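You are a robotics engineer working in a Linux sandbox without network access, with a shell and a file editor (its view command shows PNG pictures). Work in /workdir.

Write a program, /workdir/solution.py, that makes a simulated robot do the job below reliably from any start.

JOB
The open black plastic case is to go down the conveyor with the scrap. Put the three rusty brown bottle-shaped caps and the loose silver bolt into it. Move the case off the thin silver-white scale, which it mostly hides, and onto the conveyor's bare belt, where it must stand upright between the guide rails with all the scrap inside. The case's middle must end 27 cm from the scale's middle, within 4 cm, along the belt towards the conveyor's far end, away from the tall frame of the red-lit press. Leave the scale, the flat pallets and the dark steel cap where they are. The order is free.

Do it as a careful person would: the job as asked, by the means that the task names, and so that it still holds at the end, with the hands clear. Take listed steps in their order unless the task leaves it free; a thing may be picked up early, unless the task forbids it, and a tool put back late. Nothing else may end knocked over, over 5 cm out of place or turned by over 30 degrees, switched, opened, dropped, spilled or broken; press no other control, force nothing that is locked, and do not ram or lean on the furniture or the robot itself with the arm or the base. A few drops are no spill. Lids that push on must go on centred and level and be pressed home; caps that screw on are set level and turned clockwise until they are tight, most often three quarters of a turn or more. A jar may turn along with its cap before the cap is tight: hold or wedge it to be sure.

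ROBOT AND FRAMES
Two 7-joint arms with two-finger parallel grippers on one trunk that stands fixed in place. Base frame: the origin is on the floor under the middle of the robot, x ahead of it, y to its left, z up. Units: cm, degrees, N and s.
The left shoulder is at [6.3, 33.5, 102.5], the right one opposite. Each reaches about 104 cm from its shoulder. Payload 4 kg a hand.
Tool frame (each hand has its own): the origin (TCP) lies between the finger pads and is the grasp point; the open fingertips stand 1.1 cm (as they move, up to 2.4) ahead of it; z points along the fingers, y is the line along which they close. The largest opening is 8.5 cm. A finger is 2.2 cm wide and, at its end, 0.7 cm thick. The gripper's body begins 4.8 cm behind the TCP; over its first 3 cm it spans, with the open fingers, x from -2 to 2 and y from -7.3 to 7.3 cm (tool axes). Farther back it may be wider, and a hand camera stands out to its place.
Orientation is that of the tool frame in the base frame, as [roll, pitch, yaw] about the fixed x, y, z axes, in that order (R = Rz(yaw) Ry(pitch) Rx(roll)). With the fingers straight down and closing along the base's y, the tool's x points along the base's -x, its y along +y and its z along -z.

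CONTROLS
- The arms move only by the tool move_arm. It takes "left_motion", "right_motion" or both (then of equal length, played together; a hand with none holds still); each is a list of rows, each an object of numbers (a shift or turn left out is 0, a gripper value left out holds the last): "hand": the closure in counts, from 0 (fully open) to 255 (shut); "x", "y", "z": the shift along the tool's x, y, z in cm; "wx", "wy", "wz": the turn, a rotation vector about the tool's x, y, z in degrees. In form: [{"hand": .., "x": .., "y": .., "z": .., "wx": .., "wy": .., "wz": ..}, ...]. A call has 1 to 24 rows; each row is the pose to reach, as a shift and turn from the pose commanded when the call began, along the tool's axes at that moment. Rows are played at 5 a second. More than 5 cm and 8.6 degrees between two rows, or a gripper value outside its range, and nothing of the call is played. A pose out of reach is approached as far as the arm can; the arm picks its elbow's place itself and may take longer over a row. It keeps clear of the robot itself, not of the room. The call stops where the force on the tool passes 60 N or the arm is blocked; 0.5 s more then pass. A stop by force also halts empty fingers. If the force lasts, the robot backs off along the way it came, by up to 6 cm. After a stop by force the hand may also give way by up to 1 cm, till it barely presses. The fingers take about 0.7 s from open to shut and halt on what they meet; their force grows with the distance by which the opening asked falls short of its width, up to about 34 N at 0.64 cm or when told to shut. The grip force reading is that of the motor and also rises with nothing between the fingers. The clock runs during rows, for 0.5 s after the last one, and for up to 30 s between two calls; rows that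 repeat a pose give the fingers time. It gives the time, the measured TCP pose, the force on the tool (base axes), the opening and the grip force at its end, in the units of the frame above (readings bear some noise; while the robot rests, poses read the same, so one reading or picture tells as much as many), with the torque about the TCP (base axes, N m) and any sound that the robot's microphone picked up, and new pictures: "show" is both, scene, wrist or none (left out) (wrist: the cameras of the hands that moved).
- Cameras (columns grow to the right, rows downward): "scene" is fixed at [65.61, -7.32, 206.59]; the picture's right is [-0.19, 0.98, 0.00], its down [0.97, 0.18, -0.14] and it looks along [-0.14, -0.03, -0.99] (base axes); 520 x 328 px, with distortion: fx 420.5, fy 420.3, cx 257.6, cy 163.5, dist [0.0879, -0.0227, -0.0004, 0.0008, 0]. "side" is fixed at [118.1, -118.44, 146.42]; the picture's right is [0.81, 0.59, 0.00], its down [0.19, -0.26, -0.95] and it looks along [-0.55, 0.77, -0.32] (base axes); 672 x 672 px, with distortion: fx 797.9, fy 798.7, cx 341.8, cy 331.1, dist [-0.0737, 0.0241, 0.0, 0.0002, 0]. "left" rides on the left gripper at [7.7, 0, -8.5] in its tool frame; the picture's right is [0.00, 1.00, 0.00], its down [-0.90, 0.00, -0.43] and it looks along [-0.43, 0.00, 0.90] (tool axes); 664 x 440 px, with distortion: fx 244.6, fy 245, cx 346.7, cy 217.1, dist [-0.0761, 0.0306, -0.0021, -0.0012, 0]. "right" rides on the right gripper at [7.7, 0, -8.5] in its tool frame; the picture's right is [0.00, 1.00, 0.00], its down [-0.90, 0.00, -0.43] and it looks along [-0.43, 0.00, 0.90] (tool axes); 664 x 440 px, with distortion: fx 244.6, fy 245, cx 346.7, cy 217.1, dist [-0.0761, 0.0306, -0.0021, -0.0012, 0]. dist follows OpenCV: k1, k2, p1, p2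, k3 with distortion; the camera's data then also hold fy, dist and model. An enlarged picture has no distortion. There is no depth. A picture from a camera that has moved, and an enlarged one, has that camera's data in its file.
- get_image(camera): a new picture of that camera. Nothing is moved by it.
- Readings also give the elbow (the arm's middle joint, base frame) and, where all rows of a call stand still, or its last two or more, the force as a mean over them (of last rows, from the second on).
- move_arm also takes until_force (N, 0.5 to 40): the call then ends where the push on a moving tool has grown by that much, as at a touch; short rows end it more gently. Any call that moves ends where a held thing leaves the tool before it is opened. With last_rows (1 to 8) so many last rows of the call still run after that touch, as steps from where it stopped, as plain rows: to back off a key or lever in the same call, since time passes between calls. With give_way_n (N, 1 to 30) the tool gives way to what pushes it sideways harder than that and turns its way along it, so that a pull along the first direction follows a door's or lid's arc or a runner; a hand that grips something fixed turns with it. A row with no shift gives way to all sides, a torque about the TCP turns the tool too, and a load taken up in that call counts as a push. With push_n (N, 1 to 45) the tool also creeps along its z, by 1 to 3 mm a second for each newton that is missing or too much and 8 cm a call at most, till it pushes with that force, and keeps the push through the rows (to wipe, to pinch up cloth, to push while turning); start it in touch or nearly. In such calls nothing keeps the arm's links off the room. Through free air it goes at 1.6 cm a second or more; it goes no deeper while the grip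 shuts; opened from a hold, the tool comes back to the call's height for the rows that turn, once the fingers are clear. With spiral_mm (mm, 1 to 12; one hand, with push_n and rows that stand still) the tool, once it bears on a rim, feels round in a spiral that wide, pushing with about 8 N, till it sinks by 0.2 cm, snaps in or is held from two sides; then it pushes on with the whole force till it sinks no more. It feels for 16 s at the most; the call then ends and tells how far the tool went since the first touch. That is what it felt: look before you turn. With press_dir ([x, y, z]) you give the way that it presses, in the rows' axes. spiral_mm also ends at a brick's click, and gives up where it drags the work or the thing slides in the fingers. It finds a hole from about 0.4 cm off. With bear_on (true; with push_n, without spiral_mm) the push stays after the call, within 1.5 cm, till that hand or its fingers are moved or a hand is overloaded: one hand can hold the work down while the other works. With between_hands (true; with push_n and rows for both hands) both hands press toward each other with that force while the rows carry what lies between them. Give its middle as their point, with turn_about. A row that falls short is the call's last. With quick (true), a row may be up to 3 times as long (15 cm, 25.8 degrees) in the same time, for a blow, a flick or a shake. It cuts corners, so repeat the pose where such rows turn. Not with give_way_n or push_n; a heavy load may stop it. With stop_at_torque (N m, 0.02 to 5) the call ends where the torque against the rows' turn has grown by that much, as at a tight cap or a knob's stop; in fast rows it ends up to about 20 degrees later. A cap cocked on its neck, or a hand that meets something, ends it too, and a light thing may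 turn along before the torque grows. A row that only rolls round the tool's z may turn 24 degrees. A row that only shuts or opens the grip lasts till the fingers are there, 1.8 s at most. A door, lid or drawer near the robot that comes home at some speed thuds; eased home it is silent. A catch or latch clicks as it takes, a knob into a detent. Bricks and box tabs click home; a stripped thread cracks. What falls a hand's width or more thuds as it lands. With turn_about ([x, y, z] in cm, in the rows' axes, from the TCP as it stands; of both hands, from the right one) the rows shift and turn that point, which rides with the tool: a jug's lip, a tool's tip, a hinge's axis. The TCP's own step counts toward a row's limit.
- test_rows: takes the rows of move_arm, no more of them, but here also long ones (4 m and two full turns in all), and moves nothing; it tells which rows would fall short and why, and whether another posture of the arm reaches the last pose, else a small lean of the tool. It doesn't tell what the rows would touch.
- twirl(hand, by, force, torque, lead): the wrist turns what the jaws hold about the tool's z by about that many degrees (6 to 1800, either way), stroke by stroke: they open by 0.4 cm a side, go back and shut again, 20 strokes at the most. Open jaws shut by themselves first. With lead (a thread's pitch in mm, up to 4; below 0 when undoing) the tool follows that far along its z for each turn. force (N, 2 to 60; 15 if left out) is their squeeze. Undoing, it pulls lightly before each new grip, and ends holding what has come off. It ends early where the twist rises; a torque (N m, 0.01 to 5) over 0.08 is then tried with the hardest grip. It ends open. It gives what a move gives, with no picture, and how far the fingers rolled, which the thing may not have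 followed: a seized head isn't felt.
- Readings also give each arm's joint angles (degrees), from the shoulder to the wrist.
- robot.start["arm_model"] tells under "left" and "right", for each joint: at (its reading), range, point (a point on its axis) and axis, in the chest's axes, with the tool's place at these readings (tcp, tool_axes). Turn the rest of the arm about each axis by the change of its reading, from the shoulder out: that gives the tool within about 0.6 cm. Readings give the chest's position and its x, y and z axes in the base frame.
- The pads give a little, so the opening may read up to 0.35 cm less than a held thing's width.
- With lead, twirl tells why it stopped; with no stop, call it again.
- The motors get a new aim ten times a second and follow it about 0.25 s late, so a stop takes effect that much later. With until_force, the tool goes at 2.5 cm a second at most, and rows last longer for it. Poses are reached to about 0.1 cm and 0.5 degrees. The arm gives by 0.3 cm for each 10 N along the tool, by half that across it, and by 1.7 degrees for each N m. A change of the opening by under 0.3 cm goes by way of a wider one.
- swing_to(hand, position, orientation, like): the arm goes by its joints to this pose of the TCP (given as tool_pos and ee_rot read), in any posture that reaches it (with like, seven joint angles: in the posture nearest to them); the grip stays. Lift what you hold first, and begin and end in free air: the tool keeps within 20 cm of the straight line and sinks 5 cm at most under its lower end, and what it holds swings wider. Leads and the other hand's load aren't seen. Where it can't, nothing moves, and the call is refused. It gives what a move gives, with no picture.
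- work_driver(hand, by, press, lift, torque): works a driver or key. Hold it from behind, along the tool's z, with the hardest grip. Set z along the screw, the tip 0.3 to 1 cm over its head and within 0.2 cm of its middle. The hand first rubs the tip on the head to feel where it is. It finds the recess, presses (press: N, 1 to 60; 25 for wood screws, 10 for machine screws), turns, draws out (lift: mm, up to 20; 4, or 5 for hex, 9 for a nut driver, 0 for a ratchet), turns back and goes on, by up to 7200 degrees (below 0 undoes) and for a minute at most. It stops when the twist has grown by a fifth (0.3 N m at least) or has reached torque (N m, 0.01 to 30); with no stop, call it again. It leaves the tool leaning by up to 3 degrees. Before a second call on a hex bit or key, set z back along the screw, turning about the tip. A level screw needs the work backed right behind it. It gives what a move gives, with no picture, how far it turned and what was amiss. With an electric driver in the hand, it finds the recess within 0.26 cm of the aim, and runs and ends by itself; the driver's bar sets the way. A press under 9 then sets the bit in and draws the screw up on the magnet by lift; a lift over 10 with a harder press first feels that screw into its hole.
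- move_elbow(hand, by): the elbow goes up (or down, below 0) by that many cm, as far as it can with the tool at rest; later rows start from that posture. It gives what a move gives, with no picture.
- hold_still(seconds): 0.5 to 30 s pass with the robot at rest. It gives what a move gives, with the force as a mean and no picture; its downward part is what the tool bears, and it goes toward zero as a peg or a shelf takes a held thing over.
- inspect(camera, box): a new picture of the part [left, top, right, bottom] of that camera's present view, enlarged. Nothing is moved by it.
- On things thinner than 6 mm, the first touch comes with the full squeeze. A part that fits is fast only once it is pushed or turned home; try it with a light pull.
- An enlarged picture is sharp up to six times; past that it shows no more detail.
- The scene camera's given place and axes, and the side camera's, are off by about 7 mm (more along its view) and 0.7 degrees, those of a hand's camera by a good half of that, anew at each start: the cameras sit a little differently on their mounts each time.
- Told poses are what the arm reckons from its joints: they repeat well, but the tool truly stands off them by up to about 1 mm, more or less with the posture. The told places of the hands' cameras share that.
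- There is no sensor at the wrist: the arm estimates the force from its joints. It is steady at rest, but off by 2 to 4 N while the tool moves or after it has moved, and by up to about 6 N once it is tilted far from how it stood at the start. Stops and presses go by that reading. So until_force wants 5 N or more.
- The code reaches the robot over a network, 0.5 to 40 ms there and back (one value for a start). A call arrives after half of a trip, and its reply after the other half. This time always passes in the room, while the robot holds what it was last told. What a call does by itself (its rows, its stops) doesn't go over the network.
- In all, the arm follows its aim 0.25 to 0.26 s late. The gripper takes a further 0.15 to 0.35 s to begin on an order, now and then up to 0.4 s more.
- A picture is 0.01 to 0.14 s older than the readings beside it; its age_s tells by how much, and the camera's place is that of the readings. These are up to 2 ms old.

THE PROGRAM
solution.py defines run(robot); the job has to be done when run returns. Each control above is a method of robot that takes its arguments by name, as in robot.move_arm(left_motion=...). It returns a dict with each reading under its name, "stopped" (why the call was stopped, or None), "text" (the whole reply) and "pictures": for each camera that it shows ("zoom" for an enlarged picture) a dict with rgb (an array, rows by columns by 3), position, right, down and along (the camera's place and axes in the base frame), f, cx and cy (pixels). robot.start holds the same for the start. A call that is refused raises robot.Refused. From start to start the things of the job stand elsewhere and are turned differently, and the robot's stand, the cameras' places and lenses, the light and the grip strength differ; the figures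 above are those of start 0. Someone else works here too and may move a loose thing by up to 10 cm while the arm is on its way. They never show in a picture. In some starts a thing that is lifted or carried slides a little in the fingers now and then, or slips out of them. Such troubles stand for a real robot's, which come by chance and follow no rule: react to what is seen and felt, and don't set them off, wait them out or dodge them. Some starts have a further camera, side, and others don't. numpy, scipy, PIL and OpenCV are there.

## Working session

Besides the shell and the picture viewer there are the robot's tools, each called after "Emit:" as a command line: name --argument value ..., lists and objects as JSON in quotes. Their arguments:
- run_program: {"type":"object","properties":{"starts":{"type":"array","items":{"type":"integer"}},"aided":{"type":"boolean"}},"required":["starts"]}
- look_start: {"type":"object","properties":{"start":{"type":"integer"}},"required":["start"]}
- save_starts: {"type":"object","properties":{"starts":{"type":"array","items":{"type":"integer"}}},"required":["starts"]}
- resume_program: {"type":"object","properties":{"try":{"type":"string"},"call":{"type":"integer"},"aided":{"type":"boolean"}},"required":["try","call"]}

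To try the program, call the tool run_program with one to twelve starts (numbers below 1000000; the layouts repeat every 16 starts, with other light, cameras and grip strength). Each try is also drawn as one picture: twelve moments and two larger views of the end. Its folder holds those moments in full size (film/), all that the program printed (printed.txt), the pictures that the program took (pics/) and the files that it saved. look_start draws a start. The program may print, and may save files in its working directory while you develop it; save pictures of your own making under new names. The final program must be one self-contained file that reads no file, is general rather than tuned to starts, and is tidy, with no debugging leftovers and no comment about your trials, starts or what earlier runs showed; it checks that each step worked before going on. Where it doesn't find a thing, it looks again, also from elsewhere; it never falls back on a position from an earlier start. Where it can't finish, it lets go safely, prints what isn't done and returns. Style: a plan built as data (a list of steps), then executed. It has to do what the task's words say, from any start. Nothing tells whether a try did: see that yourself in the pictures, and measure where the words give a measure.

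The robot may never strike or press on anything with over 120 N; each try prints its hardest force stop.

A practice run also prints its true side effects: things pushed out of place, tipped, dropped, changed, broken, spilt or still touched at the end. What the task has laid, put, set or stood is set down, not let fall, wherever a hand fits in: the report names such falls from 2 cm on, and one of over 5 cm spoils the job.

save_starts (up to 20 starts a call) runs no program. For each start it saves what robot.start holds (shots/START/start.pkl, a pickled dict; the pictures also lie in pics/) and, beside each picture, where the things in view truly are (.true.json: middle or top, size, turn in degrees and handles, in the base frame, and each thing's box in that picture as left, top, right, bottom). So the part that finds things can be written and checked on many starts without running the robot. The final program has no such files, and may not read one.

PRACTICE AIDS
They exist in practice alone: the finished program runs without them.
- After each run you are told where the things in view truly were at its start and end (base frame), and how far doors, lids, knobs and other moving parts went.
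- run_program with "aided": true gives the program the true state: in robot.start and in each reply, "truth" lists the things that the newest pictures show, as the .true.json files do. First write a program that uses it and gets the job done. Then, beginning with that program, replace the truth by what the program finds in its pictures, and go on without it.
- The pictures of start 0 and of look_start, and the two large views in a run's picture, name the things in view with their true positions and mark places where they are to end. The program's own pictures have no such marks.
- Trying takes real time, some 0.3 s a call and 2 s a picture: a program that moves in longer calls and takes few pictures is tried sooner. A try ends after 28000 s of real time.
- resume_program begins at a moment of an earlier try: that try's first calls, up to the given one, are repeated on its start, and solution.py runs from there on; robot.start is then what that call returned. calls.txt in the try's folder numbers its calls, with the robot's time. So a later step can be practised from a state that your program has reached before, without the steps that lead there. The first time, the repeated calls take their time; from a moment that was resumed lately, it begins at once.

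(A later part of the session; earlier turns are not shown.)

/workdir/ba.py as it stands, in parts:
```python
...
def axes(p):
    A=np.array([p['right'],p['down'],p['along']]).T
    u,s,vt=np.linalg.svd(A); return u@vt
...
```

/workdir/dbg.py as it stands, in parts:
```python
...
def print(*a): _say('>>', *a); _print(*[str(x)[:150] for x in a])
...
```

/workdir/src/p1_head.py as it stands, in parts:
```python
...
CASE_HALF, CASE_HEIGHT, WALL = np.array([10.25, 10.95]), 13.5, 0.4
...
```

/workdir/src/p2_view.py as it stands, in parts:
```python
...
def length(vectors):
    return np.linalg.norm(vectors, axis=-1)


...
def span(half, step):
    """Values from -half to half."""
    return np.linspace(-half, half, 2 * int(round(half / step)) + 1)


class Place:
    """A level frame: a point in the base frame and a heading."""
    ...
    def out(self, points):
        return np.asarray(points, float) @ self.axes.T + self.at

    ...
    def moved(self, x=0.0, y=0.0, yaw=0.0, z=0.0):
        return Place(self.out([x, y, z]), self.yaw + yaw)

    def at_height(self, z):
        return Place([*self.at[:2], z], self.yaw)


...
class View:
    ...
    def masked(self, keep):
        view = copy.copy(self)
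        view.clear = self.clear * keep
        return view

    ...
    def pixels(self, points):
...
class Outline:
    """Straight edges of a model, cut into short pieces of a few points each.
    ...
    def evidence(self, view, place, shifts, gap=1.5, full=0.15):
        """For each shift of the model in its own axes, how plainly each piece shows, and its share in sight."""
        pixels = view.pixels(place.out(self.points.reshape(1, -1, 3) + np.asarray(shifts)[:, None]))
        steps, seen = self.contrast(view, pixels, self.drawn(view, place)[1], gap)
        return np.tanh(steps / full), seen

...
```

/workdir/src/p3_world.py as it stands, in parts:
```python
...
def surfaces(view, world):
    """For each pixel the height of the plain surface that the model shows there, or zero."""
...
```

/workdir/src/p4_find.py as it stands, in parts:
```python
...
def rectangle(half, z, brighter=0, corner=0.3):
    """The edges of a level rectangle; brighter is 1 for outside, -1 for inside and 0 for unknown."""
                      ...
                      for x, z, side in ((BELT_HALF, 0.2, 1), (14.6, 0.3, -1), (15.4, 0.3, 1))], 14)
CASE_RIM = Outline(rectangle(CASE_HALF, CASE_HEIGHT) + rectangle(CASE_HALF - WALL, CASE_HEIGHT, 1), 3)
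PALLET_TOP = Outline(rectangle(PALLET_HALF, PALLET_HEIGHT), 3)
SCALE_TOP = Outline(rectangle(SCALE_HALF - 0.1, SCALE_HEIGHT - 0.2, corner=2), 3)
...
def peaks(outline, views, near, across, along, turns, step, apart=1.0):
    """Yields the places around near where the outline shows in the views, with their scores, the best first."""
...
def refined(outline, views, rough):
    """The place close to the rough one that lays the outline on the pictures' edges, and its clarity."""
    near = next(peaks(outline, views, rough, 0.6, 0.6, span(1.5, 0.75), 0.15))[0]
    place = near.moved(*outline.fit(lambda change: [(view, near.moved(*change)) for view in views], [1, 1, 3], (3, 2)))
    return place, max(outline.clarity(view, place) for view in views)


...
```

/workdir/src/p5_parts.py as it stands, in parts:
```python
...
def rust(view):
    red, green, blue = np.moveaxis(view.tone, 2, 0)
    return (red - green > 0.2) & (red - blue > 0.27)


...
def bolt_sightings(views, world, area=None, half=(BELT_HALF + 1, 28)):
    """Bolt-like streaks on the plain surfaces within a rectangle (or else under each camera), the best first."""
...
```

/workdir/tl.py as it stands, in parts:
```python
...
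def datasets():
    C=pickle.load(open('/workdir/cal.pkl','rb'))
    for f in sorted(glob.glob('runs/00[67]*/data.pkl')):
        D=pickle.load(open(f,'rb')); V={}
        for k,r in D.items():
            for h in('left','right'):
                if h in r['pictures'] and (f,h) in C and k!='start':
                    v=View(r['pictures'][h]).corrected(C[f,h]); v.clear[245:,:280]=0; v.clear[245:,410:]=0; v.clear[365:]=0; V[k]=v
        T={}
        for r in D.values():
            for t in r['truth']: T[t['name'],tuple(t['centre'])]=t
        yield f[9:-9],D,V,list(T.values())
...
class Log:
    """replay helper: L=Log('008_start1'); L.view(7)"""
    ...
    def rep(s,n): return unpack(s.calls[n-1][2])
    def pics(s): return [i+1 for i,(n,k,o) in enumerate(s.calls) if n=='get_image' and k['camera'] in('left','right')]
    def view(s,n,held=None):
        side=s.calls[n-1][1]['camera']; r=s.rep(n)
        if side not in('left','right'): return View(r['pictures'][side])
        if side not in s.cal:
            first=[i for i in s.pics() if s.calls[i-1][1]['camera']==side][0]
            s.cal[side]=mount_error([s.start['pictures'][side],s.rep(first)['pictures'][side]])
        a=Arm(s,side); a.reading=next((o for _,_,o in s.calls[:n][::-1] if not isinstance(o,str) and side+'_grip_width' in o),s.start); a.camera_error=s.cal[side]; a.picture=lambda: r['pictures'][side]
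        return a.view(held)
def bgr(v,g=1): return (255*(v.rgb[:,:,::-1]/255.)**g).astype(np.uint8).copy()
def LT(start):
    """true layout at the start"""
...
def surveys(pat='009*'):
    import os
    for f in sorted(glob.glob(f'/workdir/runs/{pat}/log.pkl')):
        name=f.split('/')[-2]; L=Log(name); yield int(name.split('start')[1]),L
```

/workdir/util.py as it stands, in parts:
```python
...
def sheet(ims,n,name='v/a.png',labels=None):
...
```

Emit:
run_program --starts '[1,2]' --aided true

```text
start 1: the program ran to its end; ended at 250 s after 118 calls; force stops 0; side effects: none; picture: runs/010_start1/film.png
truly, at the start (base frame, cm): rusty cap middle [62.9, -36.6, 87.4], turned -61.0 degrees; left reject bin middle [65.5, -20.3, 92.1], turned 0.0 degrees; rusty cap middle [60.6, 45.5, 89.4], turned 156.0 degrees; rusty cap middle [64.1, 26.1, 87.4], turned -177.0 degrees; bolt middle [60.0, 5.8, 84.4], turned -164.0 degrees; side conveyor middle [56.9, -1.3, 45.2], turned 0.0 degrees
truly, at the end (base frame, cm): rusty cap middle [69.8, 16.0, 87.8], turned -60.0 degrees; left reject bin middle [65.1, 9.0, 90.2], turned 1.0 degrees; rusty cap middle [63.1, 14.0, 87.8], turned -114.0 degrees; rusty cap middle [72.3, 6.0, 87.8], turned 112.0 degrees; bolt middle [62.2, 5.8, 84.8], turned -135.0 degrees; side conveyor middle [56.9, -1.3, 45.2], turned 0.0 degrees; stock steel cap middle [58.5, 60.7, 89.4], turned 0.0 degrees; conveyor pallet middle [66.3, -51.6, 86.2], turned 1.0 degrees; conveyor pallet middle [64.4, 41.6, 86.2], turned 1.0 degrees; conveyor pallet middle [64.0, 60.2, 86.2], turned 1.0 degrees; conveyor pallet middle [66.7, -70.2, 86.2], turned 1.0 degrees; conveyor pallet middle [63.6, 78.8, 86.2], turned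 1.0 degrees
truly, parts that move: parts scale tare button slides from 0 (shut) to 2 (open) mm: 1.9 at the start, -0 to 2 on the way, -0 at the end
Done: the case stands at its goal with all the scrap in it.

start 2: the program ran to its end; ended at 314 s after 150 calls; force stops 0; side effects: none; picture: runs/010_start2/film.png
truly, at the start (base frame, cm): rusty cap middle [57.9, -39.5, 87.4], turned -14.0 degrees; left reject bin middle [65.5, -21.8, 92.1], turned 0.0 degrees; rusty cap middle [72.8, 38.9, 89.4], turned 6.0 degrees; rusty cap middle [65.0, 14.0, 87.4], turned -171.0 degrees; bolt middle [59.4, 25.2, 84.4], turned 167.0 degrees; side conveyor middle [56.9, -1.3, 45.2], turned 0.0 degrees
truly, at the end (base frame, cm): rusty cap middle [65.1, 1.3, 87.8], turned -120.0 degrees; left reject bin middle [65.0, 7.5, 90.2], turned 1.0 degrees; rusty cap middle [62.9, 12.5, 87.8], turned 36.0 degrees; rusty cap middle [69.0, 13.4, 87.8], turned -171.0 degrees; bolt middle [68.9, 6.6, 84.8], turned -121.0 degrees; side conveyor middle [56.9, -1.3, 45.2], turned 0.0 degrees; stock steel cap middle [58.5, 59.1, 89.4], turned 0.0 degrees; conveyor pallet middle [66.3, -53.1, 86.2], turned 1.0 degrees; conveyor pallet middle [64.4, 40.0, 86.2], turned 1.0 degrees; conveyor pallet middle [64.0, 58.6, 86.2], turned 1.0 degrees; conveyor pallet middle [66.7, -71.8, 86.2], turned 1.0 degrees; conveyor pallet middle [63.6, 77.3, 86.2], turned 1.0 degrees; parts scale middle [65.5, -18.9, 84.4], turned 180.0 degrees
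truly, parts that move: parts scale tare button slides from 0 (shut) to 2 (open) mm: 1.9 at the start, -0 to 2 on the way, -0 at the end
Looking again: there is no room to set the cap down
Done: the case stands at its goal with all the scrap in it.
```

```bash
cd /workdir && cat > tr.sh <<'EOF'
# tr.sh run [from] [to]  : condensed trace
grep -v -e get_image -e 'true parts' -e 'true stock' runs/$1/trace.txt | sed -e 's/ move_arm//; s/ uf=None//; s/ q=\[[^]]*\]//; s/, /,/g; s/  */ /g; s/ (0\.[0-9]s)//' | awk -v a=${2:-0} -v b=${3:-9999} '/^ #/{n=substr($1,2)+0} n>=a&&n<=b' | cut -c1-${4:-230}
EOF
sh tr.sh 010_start2 12 150
```

```text
 #12 right t=33.8 rows=14 p=[55.28,-48.87,115.24] F=[2.1,-1.9,0.1] w=8.53/0.0 
 #13 left t=35.7 rows=7 p=[58.67,29.0,114.15] F=[-0.9,1.4,-2.8] w=8.53/0.0 
 find_stowed_caps []
 bolt_sightings [(0.09,'bolt_[ 74.8 -22.9 85.7]80')]
 bolt_sightings [(0.68,'bolt_[58.9 25.2 83.5]169'),(0.53,'bolt_[59.3 25.2 83.5]165'),(0.44,'bolt_[ 71.7 -32.7 83.5]9'),(0.19,'bolt_[ 74.6 -20.6 85.7]93')]
 take_stock loose ['cap|[64.8 14. 83.5]-7','cap|[ 57.6 -39.4 83.5]128','cap|[73. 38.9 85.5]-8','bolt_[58.9 25.2 83.5]169'] stowed [] others ['cap|[58.6 58.9 85.5]80'] pallets [[66.5,-71.7],[64.4,40.0],[66.1,-53.0],[64.0,58.5]]
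 make_plan (1.5s) [('stow','cap|[64.8 14. 83.5]-7'),('stow','cap|[ 57.6 -39.4 83.5]128'),('move case',None),('stow','bolt_[58.9 25.2 83.5]169'),('stow','cap|[73. 38.9 85.5]-8')]
 #15 left t=40.3 rows=7 p=[55.07,49.02,115.41] F=[-1.0,0.3,-0.6] w=8.53/0.1 
 #16 right t=45.1 rows=18 p=[64.83,13.79,103.65] F=[2.5,-1.2,0.3] w=8.53/0.0 
 sight True cap|[64.8 13.9 83.5]-37
 #18 right t=47.2 rows=2 p=[64.83,13.77,103.52] F=[2.1,-2.2,1.0] w=6.64/0.1 
 #19 right t=51.6 rows=19 uf=7.0 p=[64.72,13.77,94.43] F=[0.6,-1.5,1.4] w=6.64/0.2 
 sight True cap|[64.9 13.9 83.5]4
 reach_for right [64.71 13.82 87.97 31.16 18. 0. ] open 6.6 cost 0.72
 #21 right t=55.5 rows=17 uf=7.0 p=[64.68,13.89,87.97] F=[1.3,-2.0,0.2] w=6.64/0.1 
 #22 right t=57.2 rows=2 p=[64.7,13.87,88.02] F=[1.1,-1.3,0.2] w=3.69/35.6 
 #23 right t=61.5 rows=18 p=[69.37,-15.99,106.3] F=[2.0,-2.1,-2.7] w=3.69/35.5 
 true rusty cap [69.6,-15.8,105.7] -157.0 0
 locate CASE_RIM [ 67.96 -20.89 85.3 ] -0.1 score 0.76
 #25 right t=62.6 rows=2 p=[71.78,-16.02,106.35] F=[0.0,-0.5,-2.1] w=3.69/36.2 
 true rusty cap [72.0,-15.8,105.7] -157.0 1
 locate CASE_RIM [ 68.7 -20.83 85.3 ] -0.1 score 0.72
 #27 right t=63.7 rows=2 p=[72.56,-15.93,106.27] F=[0.5,0.4,-3.0] w=3.69/35.8 
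 true rusty cap [72.8,-15.7,105.6] -157.0 1
 locate CASE_RIM [ 68.91 -20.86 85.3 ] -0.1 score 0.67
 #29 right t=67.3 rows=15 uf=7.0 p=[72.62,-15.97,100.62] F=[1.9,-1.6,0.2] w=3.69/36.1 STOP stopped in row 15 (right hand): the force on the tool changed by as much as was asked; the commanded pose now 
 true rusty cap [72.8,-15.8,100.0] -157.0 0
 #30 right t=68.5 rows=18 uf=7.0 p=[72.61,-15.96,100.59] F=[0.7,-0.5,1.7] w=3.69/35.8 STOP stopped in row 3 (right hand): the force on the tool changed by as much as was asked; the commanded pose now l 
 true rusty cap [72.8,-15.8,100.0] -157.0 1
 #31 right t=70.8 rows=9 p=[63.27,-20.94,114.24] F=[1.4,-1.5,-1.9] w=3.69/36.2 
 true rusty cap [63.6,-20.9,113.6] 159.0 1
 locate CASE_RIM [ 66.36 -20.94 85.3 ] 0.5 score 0.72
 find_stowed_caps []
 #33 right t=73.4 rows=9 p=[70.23,-25.77,106.2] F=[1.1,0.5,-0.5] w=3.69/35.9 
 true rusty cap [70.4,-25.9,105.6] 114.0 0
 locate CASE_RIM [ 68.15 -20.98 85.3 ] -0.1 score 0.77
>> Looking again: there is no room to set the cap down
 #35 right t=76.9 rows=14 p=[64.81,13.82,106.81] F=[1.1,-0.7,-3.0] w=3.69/36.0 
 true rusty cap [65.1,14.0,106.2] -171.0 4
 #36 right t=81.8 rows=22 uf=10 p=[64.66,13.77,95.98] F=[1.9,-1.0,-3.3] w=3.69/35.7 
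 true rusty cap [64.9,14.0,95.4] -171.0 2
 #37 right t=86.2 rows=21 uf=10 p=[64.77,13.95,88.04] F=[1.3,-0.7,-0.1] w=3.69/35.6 STOP stopped in row 19 (right hand): the force on the tool changed by as much as was asked; the commanded pose now 
 true rusty cap [65.1,14.1,87.4] -170.0 0
 #38 right t=87.5 rows=6 uf=10 p=[64.74,13.93,88.04] F=[1.0,-0.1,1.3] w=3.69/35.3 STOP stopped in row 4 (right hand): the force on the tool changed by as much as was asked; the commanded pose now l 
 true rusty cap [65.0,14.1,87.4] -170.0 0
 #39 right t=88.8 rows=2 p=[64.64,13.93,88.02] F=[-0.5,-0.4,1.3] w=4.92/0.2 
 true rusty cap [64.9,14.1,87.4] -171.0 0
 #40 right t=91.0 rows=8 p=[64.73,13.94,103.77] F=[2.8,-2.2,0.1] w=4.92/0.1 
 #41 right t=92.7 rows=2 p=[64.71,13.93,103.76] F=[0.9,-1.9,-0.3] w=8.53/0.0 
 #42 right t=95.4 rows=11 p=[62.52,-21.21,114.12] F=[2.1,-1.3,-0.4] w=8.53/0.0 
 locate CASE_RIM [ 65.43 -21. 85.3 ] -0.1 score 0.78
 #44 right t=97.5 rows=7 p=[60.11,-44.05,114.21] F=[1.6,0.9,1.4] w=8.53/0.2 
 #46 right t=100.6 rows=13 p=[59.46,1.89,113.84] F=[1.5,-1.3,0.4] w=8.53/0.1 
 #48 right t=104.7 rows=14 p=[55.1,-48.91,115.53] F=[1.6,-1.2,-0.3] w=8.53/0.0 
 #49 left t=106.6 rows=7 p=[58.7,28.88,114.19] F=[-0.6,0.8,-0.8] w=8.53/0.1 
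 find_stowed_caps []
 bolt_sightings [(0.04,'bolt_[ 74.5 -30.8 85.7]68')]
 bolt_sightings [(0.59,'bolt_[58.9 24.5 83.5]157'),(0.55,'bolt_[ 71.3 -32.7 83.5]5'),(0.55,'bolt_[59.3 25.2 83.5]165'),(0.21,'bolt_[ 74.9 -22.2 85.7]81')]
 take_stock loose ['cap|[64.8 14.2 83.5]-8','cap|[ 57.7 -39.5 83.5]-52','cap|[73. 38.9 85.5]8','bolt_[58.9 24.5 83.5]157'] stowed [] others ['cap|[58.6 58.9 85.5]19'] pallets [[66.5,-71.8],[64.4,39.9],[66.1,-53.0],[64.0,58.5]]
 make_plan (1.6s) [('stow','cap|[64.8 14.2 83.5]-8'),('stow','cap|[ 57.7 -39.5 83.5]-52'),('move case',None),('stow','bolt_[58.9 24.5 83.5]157'),('stow','cap|[73. 38.9 85.5]8')]
 #51 left t=111.2 rows=7 p=[54.89,49.05,115.35] F=[-0.7,1.1,-1.6] w=8.53/0.1 
 #52 right t=116.1 rows=18 p=[64.66,13.85,103.78] F=[1.1,-1.1,0.6] w=8.53/0.1 
 sight True cap|[64.8 14. 83.5]-97
 #54 right t=118.2 rows=2 p=[64.57,13.85,103.66] F=[0.6,-2.0,0.5] w=6.64/0.2 
 #55 right t=122.5 rows=19 uf=7.0 p=[64.67,13.89,94.4] F=[0.8,-2.1,1.3] w=6.64/0.0 
 sight True cap|[64.8 14. 83.5]2
 reach_for right [64.67 13.82 87.97 46.14 18. 0. ] open 6.6 cost 0.68
 #57 right t=126.4 rows=17 uf=7.0 p=[64.73,13.85,88.08] F=[0.1,-0.2,-1.0] w=6.64/0.1 
 #58 right t=128.3 rows=2 p=[64.71,13.85,88.05] F=[-0.4,0.4,-0.8] w=3.52/36.2 
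 #59 right t=132.6 rows=18 p=[69.06,-16.2,106.22] F=[0.6,-0.8,-0.2] w=3.52/35.2 
 true rusty cap [69.3,-16.0,105.6] -173.0 0
 locate CASE_RIM [ 65.51 -20.92 85.3 ] -0.1 score 0.77
 #61 right t=136.4 rows=15 uf=7.0 p=[69.22,-16.19,98.94] F=[1.3,0.5,-0.2] w=3.52/36.2 
 true rusty cap [69.5,-16.0,98.3] -172.0 0
 #62 right t=139.9 rows=15 uf=7.0 p=[69.28,-16.11,91.7] F=[0.9,-0.1,-0.2] w=3.52/35.7 
 true rusty cap [69.5,-15.9,91.1] -172.0 0
 #63 right t=142.4 rows=8 uf=7.0 p=[69.35,-16.13,90.28] F=[0.5,-1.0,0.0] w=3.52/35.7 STOP stopped in row 8 (right hand): the force on the tool changed by as much as was asked; the commanded pose now l 
 true rusty cap [69.6,-15.9,89.6] -172.0 0
 #64 right t=143.8 rows=3 uf=7.0 p=[69.29,-16.15,90.3] F=[0.0,-1.3,0.7] w=3.52/36.1 STOP stopped in row 3 (right hand): the force on the tool changed by as much as was asked; the commanded pose now l 
 true rusty cap [69.5,-15.9,89.6] -172.0 0
 #65 right t=145.1 rows=2 p=[69.29,-16.15,90.3] F=[-0.2,-1.3,0.5] w=4.88/0.1 
 #66 right t=147.1 rows=7 p=[69.2,-16.01,103.76] F=[-0.2,-1.4,-0.4] w=4.88/0.2 
 #67 right t=148.3 rows=2 p=[69.28,-16.12,103.76] F=[-0.7,-2.4,1.0] w=8.53/0.1 
 #68 right t=150.7 rows=9 p=[59.78,-20.99,114.15] F=[1.3,-1.8,-0.2] w=8.53/0.0 
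 locate CASE_RIM [ 65.41 -20.93 85.3 ] -0.0 score 0.69
 find_stowed_caps ['cap|[ 69.3 -16. 85.7]45']
 #70 right t=152.9 rows=7 p=[57.54,-39.46,103.78] F=[-0.4,1.1,-0.8] w=8.53/0.0 
 sight True cap|[ 57.7 -39.6 83.5]9
 #72 right t=154.2 rows=2 p=[57.52,-39.4,103.85] F=[0.8,0.8,-0.1] w=6.64/0.1 
 #73 right t=158.5 rows=19 uf=7.0 p=[57.75,-39.66,94.43] F=[2.5,0.3,-0.3] w=6.64/0.1 
 sight True cap|[ 57.8 -39.6 83.5]-51
 reach_for right [ 57.67 -39.61 87.99 16.14 10. 0. ] open 6.6 cost 0.98
 #75 right t=162.5 rows=17 uf=7.0 p=[57.66,-39.62,87.99] F=[0.4,-1.9,1.6] w=6.64/0.1 
 #76 right t=164.0 rows=2 p=[57.69,-39.6,88.02] F=[0.4,-1.4,1.1] w=3.6/35.7 
 true rusty cap [57.9,-39.6,87.4] -15.0 0
 #77 right t=167.2 rows=13 p=[60.34,-35.73,106.31] F=[0.0,-2.6,-0.6] w=3.6/35.8 
 true rusty cap [60.6,-35.8,105.7] -50.0 0
 #78 right t=170.1 rows=12 p=[65.34,-27.71,106.26] F=[-0.6,-1.1,-0.7] w=3.6/36.1 
 true rusty cap [65.4,-27.9,105.6] -121.0 0
 true rusty cap [65.4,-27.9,105.7] -121.0 0
 locate CASE_RIM [ 65.43 -20.97 85.3 ] -0.1 score 0.72
 #80 right t=173.8 rows=15 uf=7.0 p=[65.38,-27.86,98.94] F=[0.6,-2.0,-1.8] w=3.6/35.7 
 true rusty cap [65.4,-28.1,98.3] -121.0 0
 #81 right t=177.3 rows=15 uf=7.0 p=[65.41,-27.82,91.71] F=[0.4,-2.3,-1.8] w=3.6/35.7 
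 true rusty cap [65.4,-28.0,91.1] -121.0 0
 #82 right t=179.9 rows=8 uf=7.0 p=[65.43,-27.85,90.21] F=[-0.3,0.4,-0.2] w=3.6/35.9 STOP stopped in row 8 (right hand): the force on the tool changed by as much as was asked; the commanded pose now l 
 true rusty cap [65.5,-28.0,89.6] -121.0 0
 true rusty cap [69.5,-16.0,89.6] -172.0 0
 #83 right t=180.8 rows=2 uf=7.0 p=[65.42,-27.85,90.21] F=[-0.3,0.4,5.6] w=3.6/35.5 
 #84 right t=182.6 rows=2 p=[65.4,-27.84,90.23] F=[0.0,0.1,0.9] w=4.84/0.1 
 true rusty cap [65.4,-28.0,89.6] -121.0 0
 #85 right t=184.5 rows=7 p=[65.34,-27.73,103.41] F=[2.4,-1.4,0.4] w=4.84/0.0 
 #86 right t=185.8 rows=2 p=[65.31,-27.73,103.38] F=[1.8,-1.3,1.1] w=8.53/0.1 
 #87 right t=189.7 rows=17 p=[59.73,-21.14,114.23] F=[1.6,-1.6,0.8] w=8.53/0.0 
 locate CASE_RIM [ 65.41 -20.91 85.3 ] -0.1 score 0.73
 find_stowed_caps ['cap|[ 69.3 -16. 85.7]45','cap|[ 65.4 -27.9 85.7]-90']
 best_case_grip right [ 55.36 -20.89 96.8 89.9 0. 0. ] 0.15
 #89 right t=193.9 rows=17 p=[55.39,-20.84,103.79] F=[1.1,-1.7,1.0] w=8.53/0.0 
 locate CASE_RIM [ 65.4 -20.87 85.3 ] 0.1 score 0.90
 #91 right t=195.8 rows=2 p=[55.4,-20.85,103.78] F=[1.3,-2.2,0.7] w=3.96/0.1 
 #92 right t=199.1 rows=14 uf=7.0 p=[55.31,-20.86,96.79] F=[1.5,-0.5,1.3] w=3.96/0.1 
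 #93 right t=200.6 rows=2 p=[55.33,-20.86,96.8] F=[2.0,-0.7,1.2] w=0.4/33.0 
 #94 right t=202.2 rows=4 p=[55.27,-20.96,99.83] F=[-0.1,-1.8,-10.1] w=0.4/33.2 
 true rusty cap [65.2,-28.1,92.3] -121.0 1
 true left reject bin [65.3,-21.8,94.8] 0.0 1
 true rusty cap [69.3,-16.0,92.3] -172.0 1
 #95 right t=206.4 rows=15 p=[54.63,8.24,99.72] F=[-0.2,-1.6,-9.8] w=0.44/33.0 
 true rusty cap [64.8,1.3,92.3] -120.0 1
 true left reject bin [64.7,7.6,94.8] 1.0 1
 true rusty cap [68.6,13.5,92.4] -171.0 1
 #96 right t=210.3 rows=17 uf=10 p=[54.79,8.29,94.97] F=[-0.3,-0.4,-3.4] w=0.4/33.1 
 true rusty cap [65.0,1.3,87.8] -120.0 0
 true left reject bin [65.0,7.5,90.2] 1.0 0
 true rusty cap [68.9,13.4,87.8] -171.0 0
 #97 right t=213.0 rows=2 p=[54.73,8.17,94.93] F=[0.7,-1.6,0.3] w=4.0/0.1 
 true rusty cap [65.1,1.3,87.8] -120.0 0
 true rusty cap [69.0,13.4,87.8] -171.0 0
 #98 right t=214.5 rows=5 p=[54.74,8.22,103.53] F=[0.3,-2.7,-0.1] w=4.0/0.1 
 #99 right t=216.2 rows=2 p=[54.73,8.13,103.59] F=[-1.0,-2.3,0.8] w=8.53/0.0 
 #100 right t=221.1 rows=20 p=[54.98,-49.04,115.55] F=[0.9,0.6,-0.6] w=8.53/0.0 
 #101 left t=224.0 rows=8 p=[58.54,25.03,103.82] F=[1.1,-0.2,-0.3] w=8.53/0.0 
 bolt_sightings [(0.65,'bolt_[59.3 25.3 83.5]165'),(0.17,'bolt_[69.3 14.5 83.9]-179'),(0.07,'bolt_[63.4 36.7 85.5]-51')]
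 sight True bolt_[59.3 25.3 83.5]165
 #103 left t=226.2 rows=4 p=[58.99,25.59,103.78] F=[0.3,0.3,-0.4] w=8.53/0.1 
 bolt_sightings [(0.81,'bolt_[59.3 25.3 83.5]169'),(0.07,'bolt_[63.5 36.7 85.5]-47')]
 sight True bolt_[59.3 25.3 83.5]169
 #105 left t=227.8 rows=2 p=[58.98,25.59,103.8] F=[0.5,-0.3,-0.1] w=3.6/0.0 
 #106 left t=232.7 rows=22 uf=7.0 p=[59.06,25.6,92.97] F=[1.3,1.1,-0.3] w=3.6/0.1 
 bolt_sightings [(0.8,'bolt_[59.3 25.3 83.5]169'),(0.18,'bolt_[71.7 36.1 85.5]-43')]
 sight True bolt_[59.3 25.3 83.5]169
 reach_for left [ 59.03 25.6 86.45 349.14 10. -9. ] open 3.6 cost 2.75
 #108 left t=236.7 rows=17 uf=7.0 p=[59.07,25.56,86.4] F=[-0.5,1.4,-1.0] w=3.6/0.0 
 #109 left t=238.2 rows=2 p=[59.07,25.55,86.39] F=[-0.5,1.1,-1.3] w=1.0/35.7 
 true bolt [59.4,25.2,84.6] 167.0 2
 #110 left t=242.3 rows=18 p=[68.4,6.44,103.07] F=[0.3,2.3,-0.8] w=1.0/36.1 
 true bolt [68.9,6.7,101.3] -121.0 1
 locate CASE_RIM [65.03 8.47 83.5 ] 0.9 score 0.87
 #112 left t=246.0 rows=15 uf=7.0 p=[68.42,6.45,95.59] F=[0.8,1.5,-1.0] w=1.0/36.0 
 true bolt [68.9,6.7,93.8] -121.0 1
 #113 left t=249.5 rows=15 uf=7.0 p=[68.42,6.43,88.43] F=[0.6,2.2,-1.8] w=1.0/35.8 
 true bolt [68.9,6.7,86.6] -121.0 2
 #114 left t=251.6 rows=8 uf=7.0 p=[68.5,6.43,86.59] F=[0.1,1.2,1.5] w=1.0/35.9 
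 true bolt [68.9,6.6,84.8] -121.0 2
 #115 left t=252.9 rows=2 p=[68.53,6.37,86.6] F=[1.0,0.6,2.7] w=2.24/0.1 
 true bolt [68.9,6.6,84.7] -121.0 0
 #116 left t=255.2 rows=9 p=[68.49,6.45,103.59] F=[0.2,0.5,-1.8] w=2.24/0.1 
 true bolt [68.9,6.6,84.8] -121.0 0
 #117 left t=256.9 rows=2 p=[68.49,6.44,103.6] F=[-0.2,0.6,-1.4] w=8.48/0.1 
 #118 left t=259.8 rows=12 p=[59.28,8.37,114.15] F=[0.6,3.2,-1.6] w=8.48/0.0 
 locate CASE_RIM [65.01 8.43 83.5 ] 0.8 score 0.74
 find_stowed_caps ['cap|[68.9 13.4 83.9]46','cap|[65.1 1.5 83.9]-89']
 bolt_sightings [(0.63,'bolt_[69.1 6.7 83.9]57')]
 #120 left t=262.6 rows=10 p=[72.79,38.96,103.68] F=[0.2,1.2,0.0] w=8.53/0.1 
 sight True cap|[72.8 38.9 85.5]-67
 #122 left t=263.9 rows=2 p=[72.77,38.89,103.74] F=[-0.1,1.5,0.5] w=6.6/0.1 
 #123 left t=267.5 rows=15 uf=7.0 p=[72.81,38.92,96.51] F=[1.4,1.5,-1.1] w=6.6/0.1 
 sight True cap|[72.8 38.9 85.5]-6
 reach_for left [72.73 38.86 89.99 16.14 10. 0. ] open 6.6 cost 1.01
 #125 left t=271.4 rows=17 uf=7.0 p=[72.67,38.87,89.97] F=[-0.5,0.6,-0.8] w=6.6/0.1 
 #126 left t=273.4 rows=2 p=[72.67,38.88,90.01] F=[-0.7,0.3,-0.9] w=3.64/36.2 
 #127 left t=277.0 rows=15 p=[62.73,12.4,104.4] F=[-0.1,1.3,-3.2] w=3.64/35.3 
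 true rusty cap [62.8,12.5,103.8] 36.0 0
 locate CASE_RIM [65.34 8.5 83.5 ] 0.8 score 0.81
 #129 left t=280.6 rows=15 uf=7.0 p=[62.92,12.27,97.22] F=[-0.1,2.1,-3.1] w=3.64/35.9 
 true rusty cap [63.0,12.4,96.6] 36.0 1
 #130 left t=284.1 rows=15 uf=7.0 p=[62.9,12.25,89.86] F=[-1.2,0.3,-2.3] w=3.64/35.7 
 true rusty cap [63.0,12.4,89.3] 36.0 0
 #131 left t=286.2 rows=8 uf=7.0 p=[62.86,12.39,88.43] F=[-2.6,0.7,4.2] w=3.64/35.4 
 true rusty cap [63.0,12.5,87.8] 36.0 0
 #132 left t=288.4 rows=2 p=[62.86,12.4,88.44] F=[-1.2,0.2,-0.3] w=4.88/0.1 
 true rusty cap [62.9,12.5,87.8] 36.0 0
 #133 left t=290.5 rows=8 p=[62.89,12.4,103.37] F=[-0.8,1.6,-1.4] w=4.88/0.1 
 #134 left t=292.0 rows=2 p=[62.91,12.29,103.38] F=[-0.7,1.4,-0.9] w=8.48/0.0 
 #135 left t=294.3 rows=9 p=[59.59,8.41,114.25] F=[-0.9,1.3,-1.3] w=8.48/0.1 
 locate CASE_RIM [65.03 8.39 83.5 ] 0.8 score 0.75
 find_stowed_caps ['cap|[68.9 13.4 83.9]46','cap|[65.1 1.4 83.9]-89','cap|[62.6 12.3 83.9]46']
 #137 left t=295.1 rows=1 p=[59.59,8.41,114.18] F=[-0.4,1.0,-0.9] w=8.48/0.0 
 #138 left t=296.1 rows=2 p=[59.35,8.32,114.25] F=[-0.5,0.8,-0.4] w=8.48/0.0 
 locate CASE_RIM [65.04 8.44 83.5 ] 0.8 score 0.74
 #140 left t=299.2 rows=12 p=[54.91,48.98,115.51] F=[-1.4,1.1,-1.1] w=8.48/0.1 
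 #141 right t=302.5 rows=10 p=[59.77,-14.7,114.31] F=[-0.2,-0.9,0.0] w=8.53/0.1 
 #143 right t=305.8 rows=10 p=[55.2,-48.81,115.38] F=[1.7,-2.7,-0.4] w=8.53/0.3 
 #144 left t=307.5 rows=6 p=[58.72,31.25,114.11] F=[0.5,1.3,-0.9] w=8.48/0.0 
 #146 left t=309.2 rows=6 p=[55.03,49.09,115.45] F=[-0.2,1.3,-1.5] w=8.48/0.1 
 #147 right t=311.5 rows=5 p=[60.02,-43.15,114.14] F=[2.3,-0.8,-0.3] w=8.53/0.0 
 locate SCALE_TOP [ 65.31 -18.99 83.5 ] -0.1 score 0.99
 find_stowed_caps ['cap|[68.9 13.4 83.9]46','cap|[65.1 1.5 83.9]-89','cap|[62.7 12.3 83.9]46']
 bolt_sightings [(0.61,'bolt_[69.1 6.9 83.9]57')]
 take_stock loose [] stowed ['cap|[68.9 13.4 83.9]46','cap|[65.1 1.5 83.9]-89','cap|[62.7 12.3 83.9]46','bolt_[69.1 6.9 83.9]57'] others ['cap|[58.6 59. 85.5]95'] pallets [[64.4,40.0],[66.5,-71.7],[66.1,-53.0],[64.0,58.5]]
 make_plan []
 #149 right t=312.9 rows=1 p=[60.02,-43.14,114.17] F=[2.9,-0.5,-0.4] w=8.53/0.1 
 #150 right t=314.4 rows=5 p=[54.98,-49.11,115.43] F=[1.4,-0.3,1.0] w=8.53/0.0 
>> Done: the case stands at its goal with all the scrap in it.
```

```bash
cd /workdir && cat >> tl.py <<'EOF'
def draw(im,v,ol,place,col):
    for p in v.pixels(place.out(ol.points)).reshape(-1,2): cv2.circle(im,tuple(np.round(p).astype(int)),1,col,-1)
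    return im
EOF
python3 - <<'EOF'
from tl import *
L=Log('010_start2'); t=LT(2); ims=[]
for n,x in ((24,67.96),(60,65.5),(32,66.36),(43,65.4)):
    v=L.view(n); r=L.rep(n); print(n,v.origin,v.axes[:,2],{k:w for k,w in r['pictures']['right'].items() if k in('age_s',)},r['taken'], L.rep(n-1)['right_ee_rot'])
    ims.append(draw(bgr(v,.6),v,CASE_RIM,t.case,(0,255,0)))
sheet(ims,2)
EOF
```

```text
24 [ 72.73 -12.73 116.64] [-0.1  -0.1  -0.99] {'age_s': 0.029}  [-179.9, -17.8, 45.0]
60 [ 72.34 -12.95 116.57] [-0.09 -0.1  -0.99] {'age_s': 0.029}  [179.7, -18.0, 44.6]
32 [ 68.15 -20.87 124.49] [-0.15 -0.   -0.99] {'age_s': 0.019}  [180.0, -16.8, 1.1]
43 [ 67.29 -21.2  124.42] [-0.15 -0.   -0.99] {'age_s': 0.035}  [-179.7, -17.3, 1.4]
```

View /workdir/v/a.png

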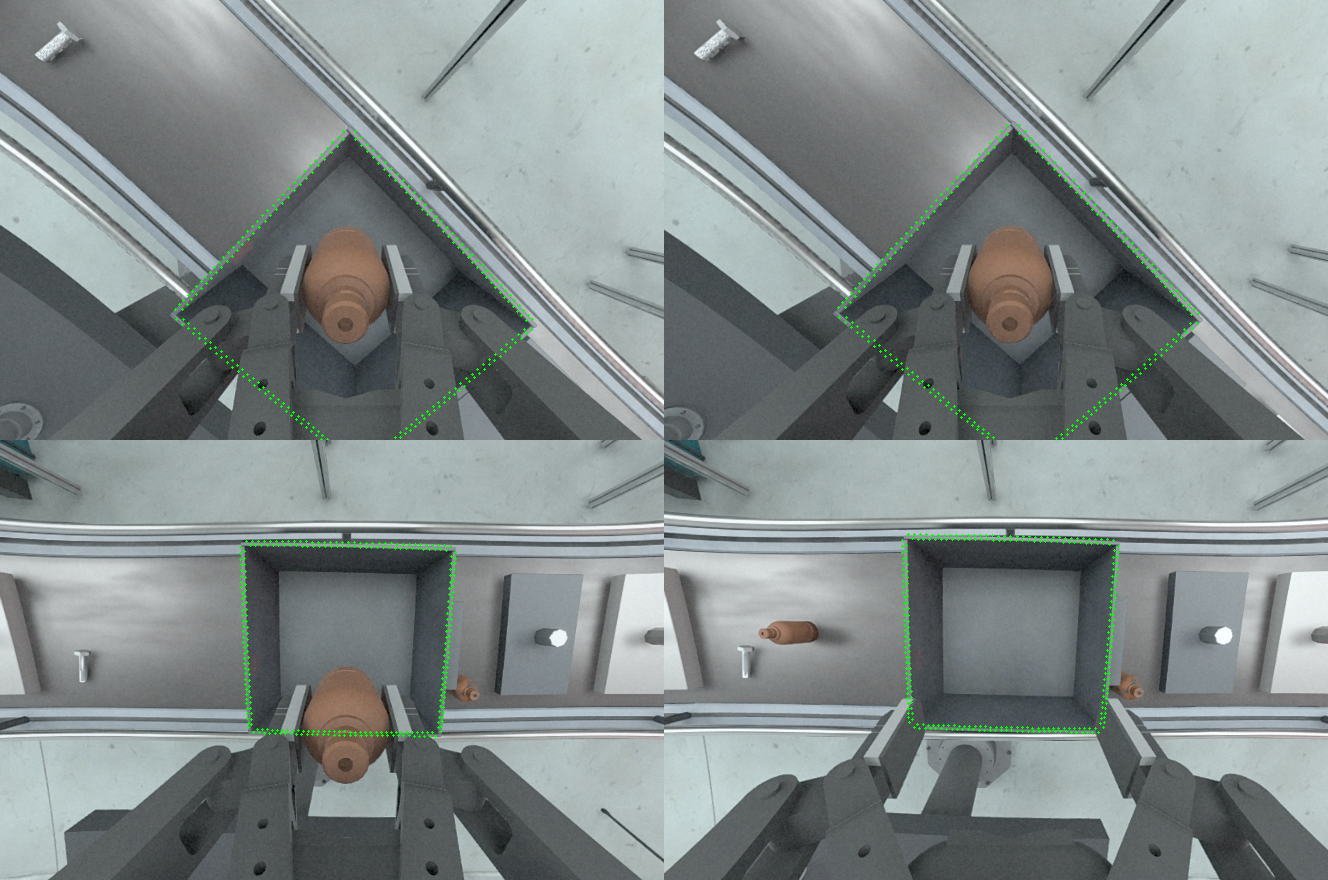

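```bash
cd /workdir && python3 - <<'EOF'
s=open('src/p4_find.py').read()
s=s.replace('''CASE_RIM = Outline(rectangle(CASE_HALF, CASE_HEIGHT) + rectangle(CASE_HALF - WALL, CASE_HEIGHT, 1), 3)
''','''RIM_EDGES = rectangle(CASE_HALF, CASE_HEIGHT) + rectangle(CASE_HALF - WALL, CASE_HEIGHT, 1)
CASE_RIM = Outline(RIM_EDGES, 3)
CASE_INSIDE = Outline(RIM_EDGES + rectangle(CASE_HALF - WALL, WALL, -1), 3)
''')
open('src/p4_find.py','w').write(s)
EOF
python3 - <<'EOF'
from tl import *
def test(s,v,case):
    v=v.masked(~rust(v)); t=time.time()
    o=[]
    for z in (85.3,83.5):
        c=[refined(CASE_INSIDE,[v],r) for r,_ in islice(peaks(CASE_INSIDE,[v],case.at_height(z).moved(1.1,2.1,1.25),6,12,span(3,3),.33),4)]
        o.append(' '.join(f"{k:.2f}/{length(p.at-case.at):.1f}" for p,k in c))
    e,seen=CASE_INSIDE.evidence(v,case,np.zeros((1,3)),gap=2); n=e.shape[1]//3
    print(s,o,[round(float(e[0,i*n:i*n+n][seen[0,i*n:i*n+n]>.9].mean()),2) for i in range(3)])
for s,L in surveys(): test(s,L.view(L.pics()[2]),LT(s).case)
L=Log('010_start2'); t=LT(2)
for n in (32,43,88): test(n,L.view(n),t.case)
test(139,L.view(139),Place([65,8.4,83.5],.9))
EOF
```

```text
32 ['0.80/0.2 0.80/0.2 0.07/4.9 0.22/0.9', '0.37/2.0 0.36/2.0 0.29/1.9 0.24/2.0'] [0.73, 0.99, 0.98]
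33 ['0.83/0.1 0.18/0.8 0.75/0.4 0.16/1.2', '0.38/2.0 0.33/2.0 0.23/2.1 0.23/2.1'] [0.78, 0.94, 1.0]
35 ['0.81/0.1 0.23/1.3 0.80/0.1 0.14/1.2', '0.37/2.1 0.34/2.0 0.24/2.0 0.25/2.0'] [0.75, 0.96, 0.99]
36 ['0.85/0.2 0.25/1.2 0.13/1.3 0.40/0.5', '0.38/2.1 0.35/2.1 0.24/1.9 0.26/1.9'] [0.72, 0.95, 0.98]
37 ['0.80/0.1 0.27/1.5 0.19/1.2 0.17/2.1', '0.43/2.1 0.40/2.1 0.29/2.1 0.27/2.0'] [0.68, 0.94, 1.0]
38 ['0.79/0.1 0.25/1.4 0.79/0.1 0.12/5.6', '0.37/2.1 0.36/2.0 0.31/2.0 0.26/2.0'] [0.68, 0.97, 0.99]
39 ['0.83/0.2 0.24/1.5 0.83/0.2 0.19/1.7', '0.40/2.1 0.37/1.9 0.31/2.1 0.23/1.9'] [0.8, 0.99, 0.98]
40 ['0.79/0.2 0.27/1.3 0.06/0.4 0.20/2.1', '0.36/2.1 0.35/2.0 0.27/2.0 0.27/2.0'] [0.75, 0.97, 0.99]
42 ['0.78/0.0 0.21/1.2 0.18/0.9 0.51/0.4', '0.36/2.0 0.36/2.1 0.25/2.1 0.24/2.0'] [0.68, 0.97, 1.0]
43 ['0.84/0.0 0.27/2.9 0.06/1.2 0.23/1.2', '0.40/2.0 0.41/2.1 0.26/2.0 0.26/2.1'] [0.8, 0.95, 1.0]
44 ['0.75/0.1 0.82/0.1 0.07/2.5 0.14/1.6', '0.39/2.0 0.40/2.0 0.25/2.0 0.24/2.1'] [0.65, 0.95, 1.0]
45 ['0.87/0.1 0.27/1.4 0.05/6.8 0.21/1.2', '0.36/2.1 0.37/2.0 0.27/2.1 0.22/1.9'] [0.85, 1.0, 0.99]
32 ['0.83/0.1 0.48/0.9 0.43/1.8 0.48/1.1', '0.45/1.9 0.51/2.0 0.20/2.3 0.22/2.4'] [0.77, 0.94, 1.0]
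43 ['0.86/0.1 0.24/1.7 0.20/1.3 0.20/2.0', '0.38/2.1 0.38/2.2 0.31/2.0 0.28/2.0'] [0.84, 0.97, 0.99]
88 ['0.83/0.1 0.28/1.4 0.24/1.0 0.17/1.2', '0.36/2.1 0.39/2.1 0.27/1.9 0.29/2.0'] [0.78, 0.97, 0.99]
139 ['-0.08/2.0 -0.23/1.9 0.06/2.2 0.10/2.1', '0.81/0.1 0.81/0.1 0.16/1.9 0.25/1.1'] [0.79, 0.95, 0.95]
```

```bash
cd /workdir && python3 - <<'EOF'
from tl import *
ims=[];lab=[]
for s,L in surveys():
    t=LT(s); t.belt=t.belt.moved(-.3); V=[L.view(n) for n in L.pics()[2:]]
    for i,v in enumerate(V):
        for k,p in bolt_sightings([v],t):
            if k>.27 and length(p.at-t.loose[-1].at)>2:
                c=v.pixels(p.middle).round().astype(int); im=bgr(v,.6); m=im.copy(); m[surfaces(v,t)==0,2]=200
                cv2.line(m,*[tuple(x) for x in v.pixels(p.place.out([[-2.9,0,.87],[2.9,0,.87]])).round().astype(int)],(0,255,0),1)
                ims.append(cv2.resize(np.hstack([np.pad(x,((40,40),(40,40),(0,0)))[c[1]:c[1]+80,c[0]:c[0]+80] for x in (im,m)]),None,fx=2,fy=2)); lab.append(f'{s} v{i} {k:.2f}')
sheet(ims[:16],4,labels=lab)
EOF
```

```text
(no output)
```

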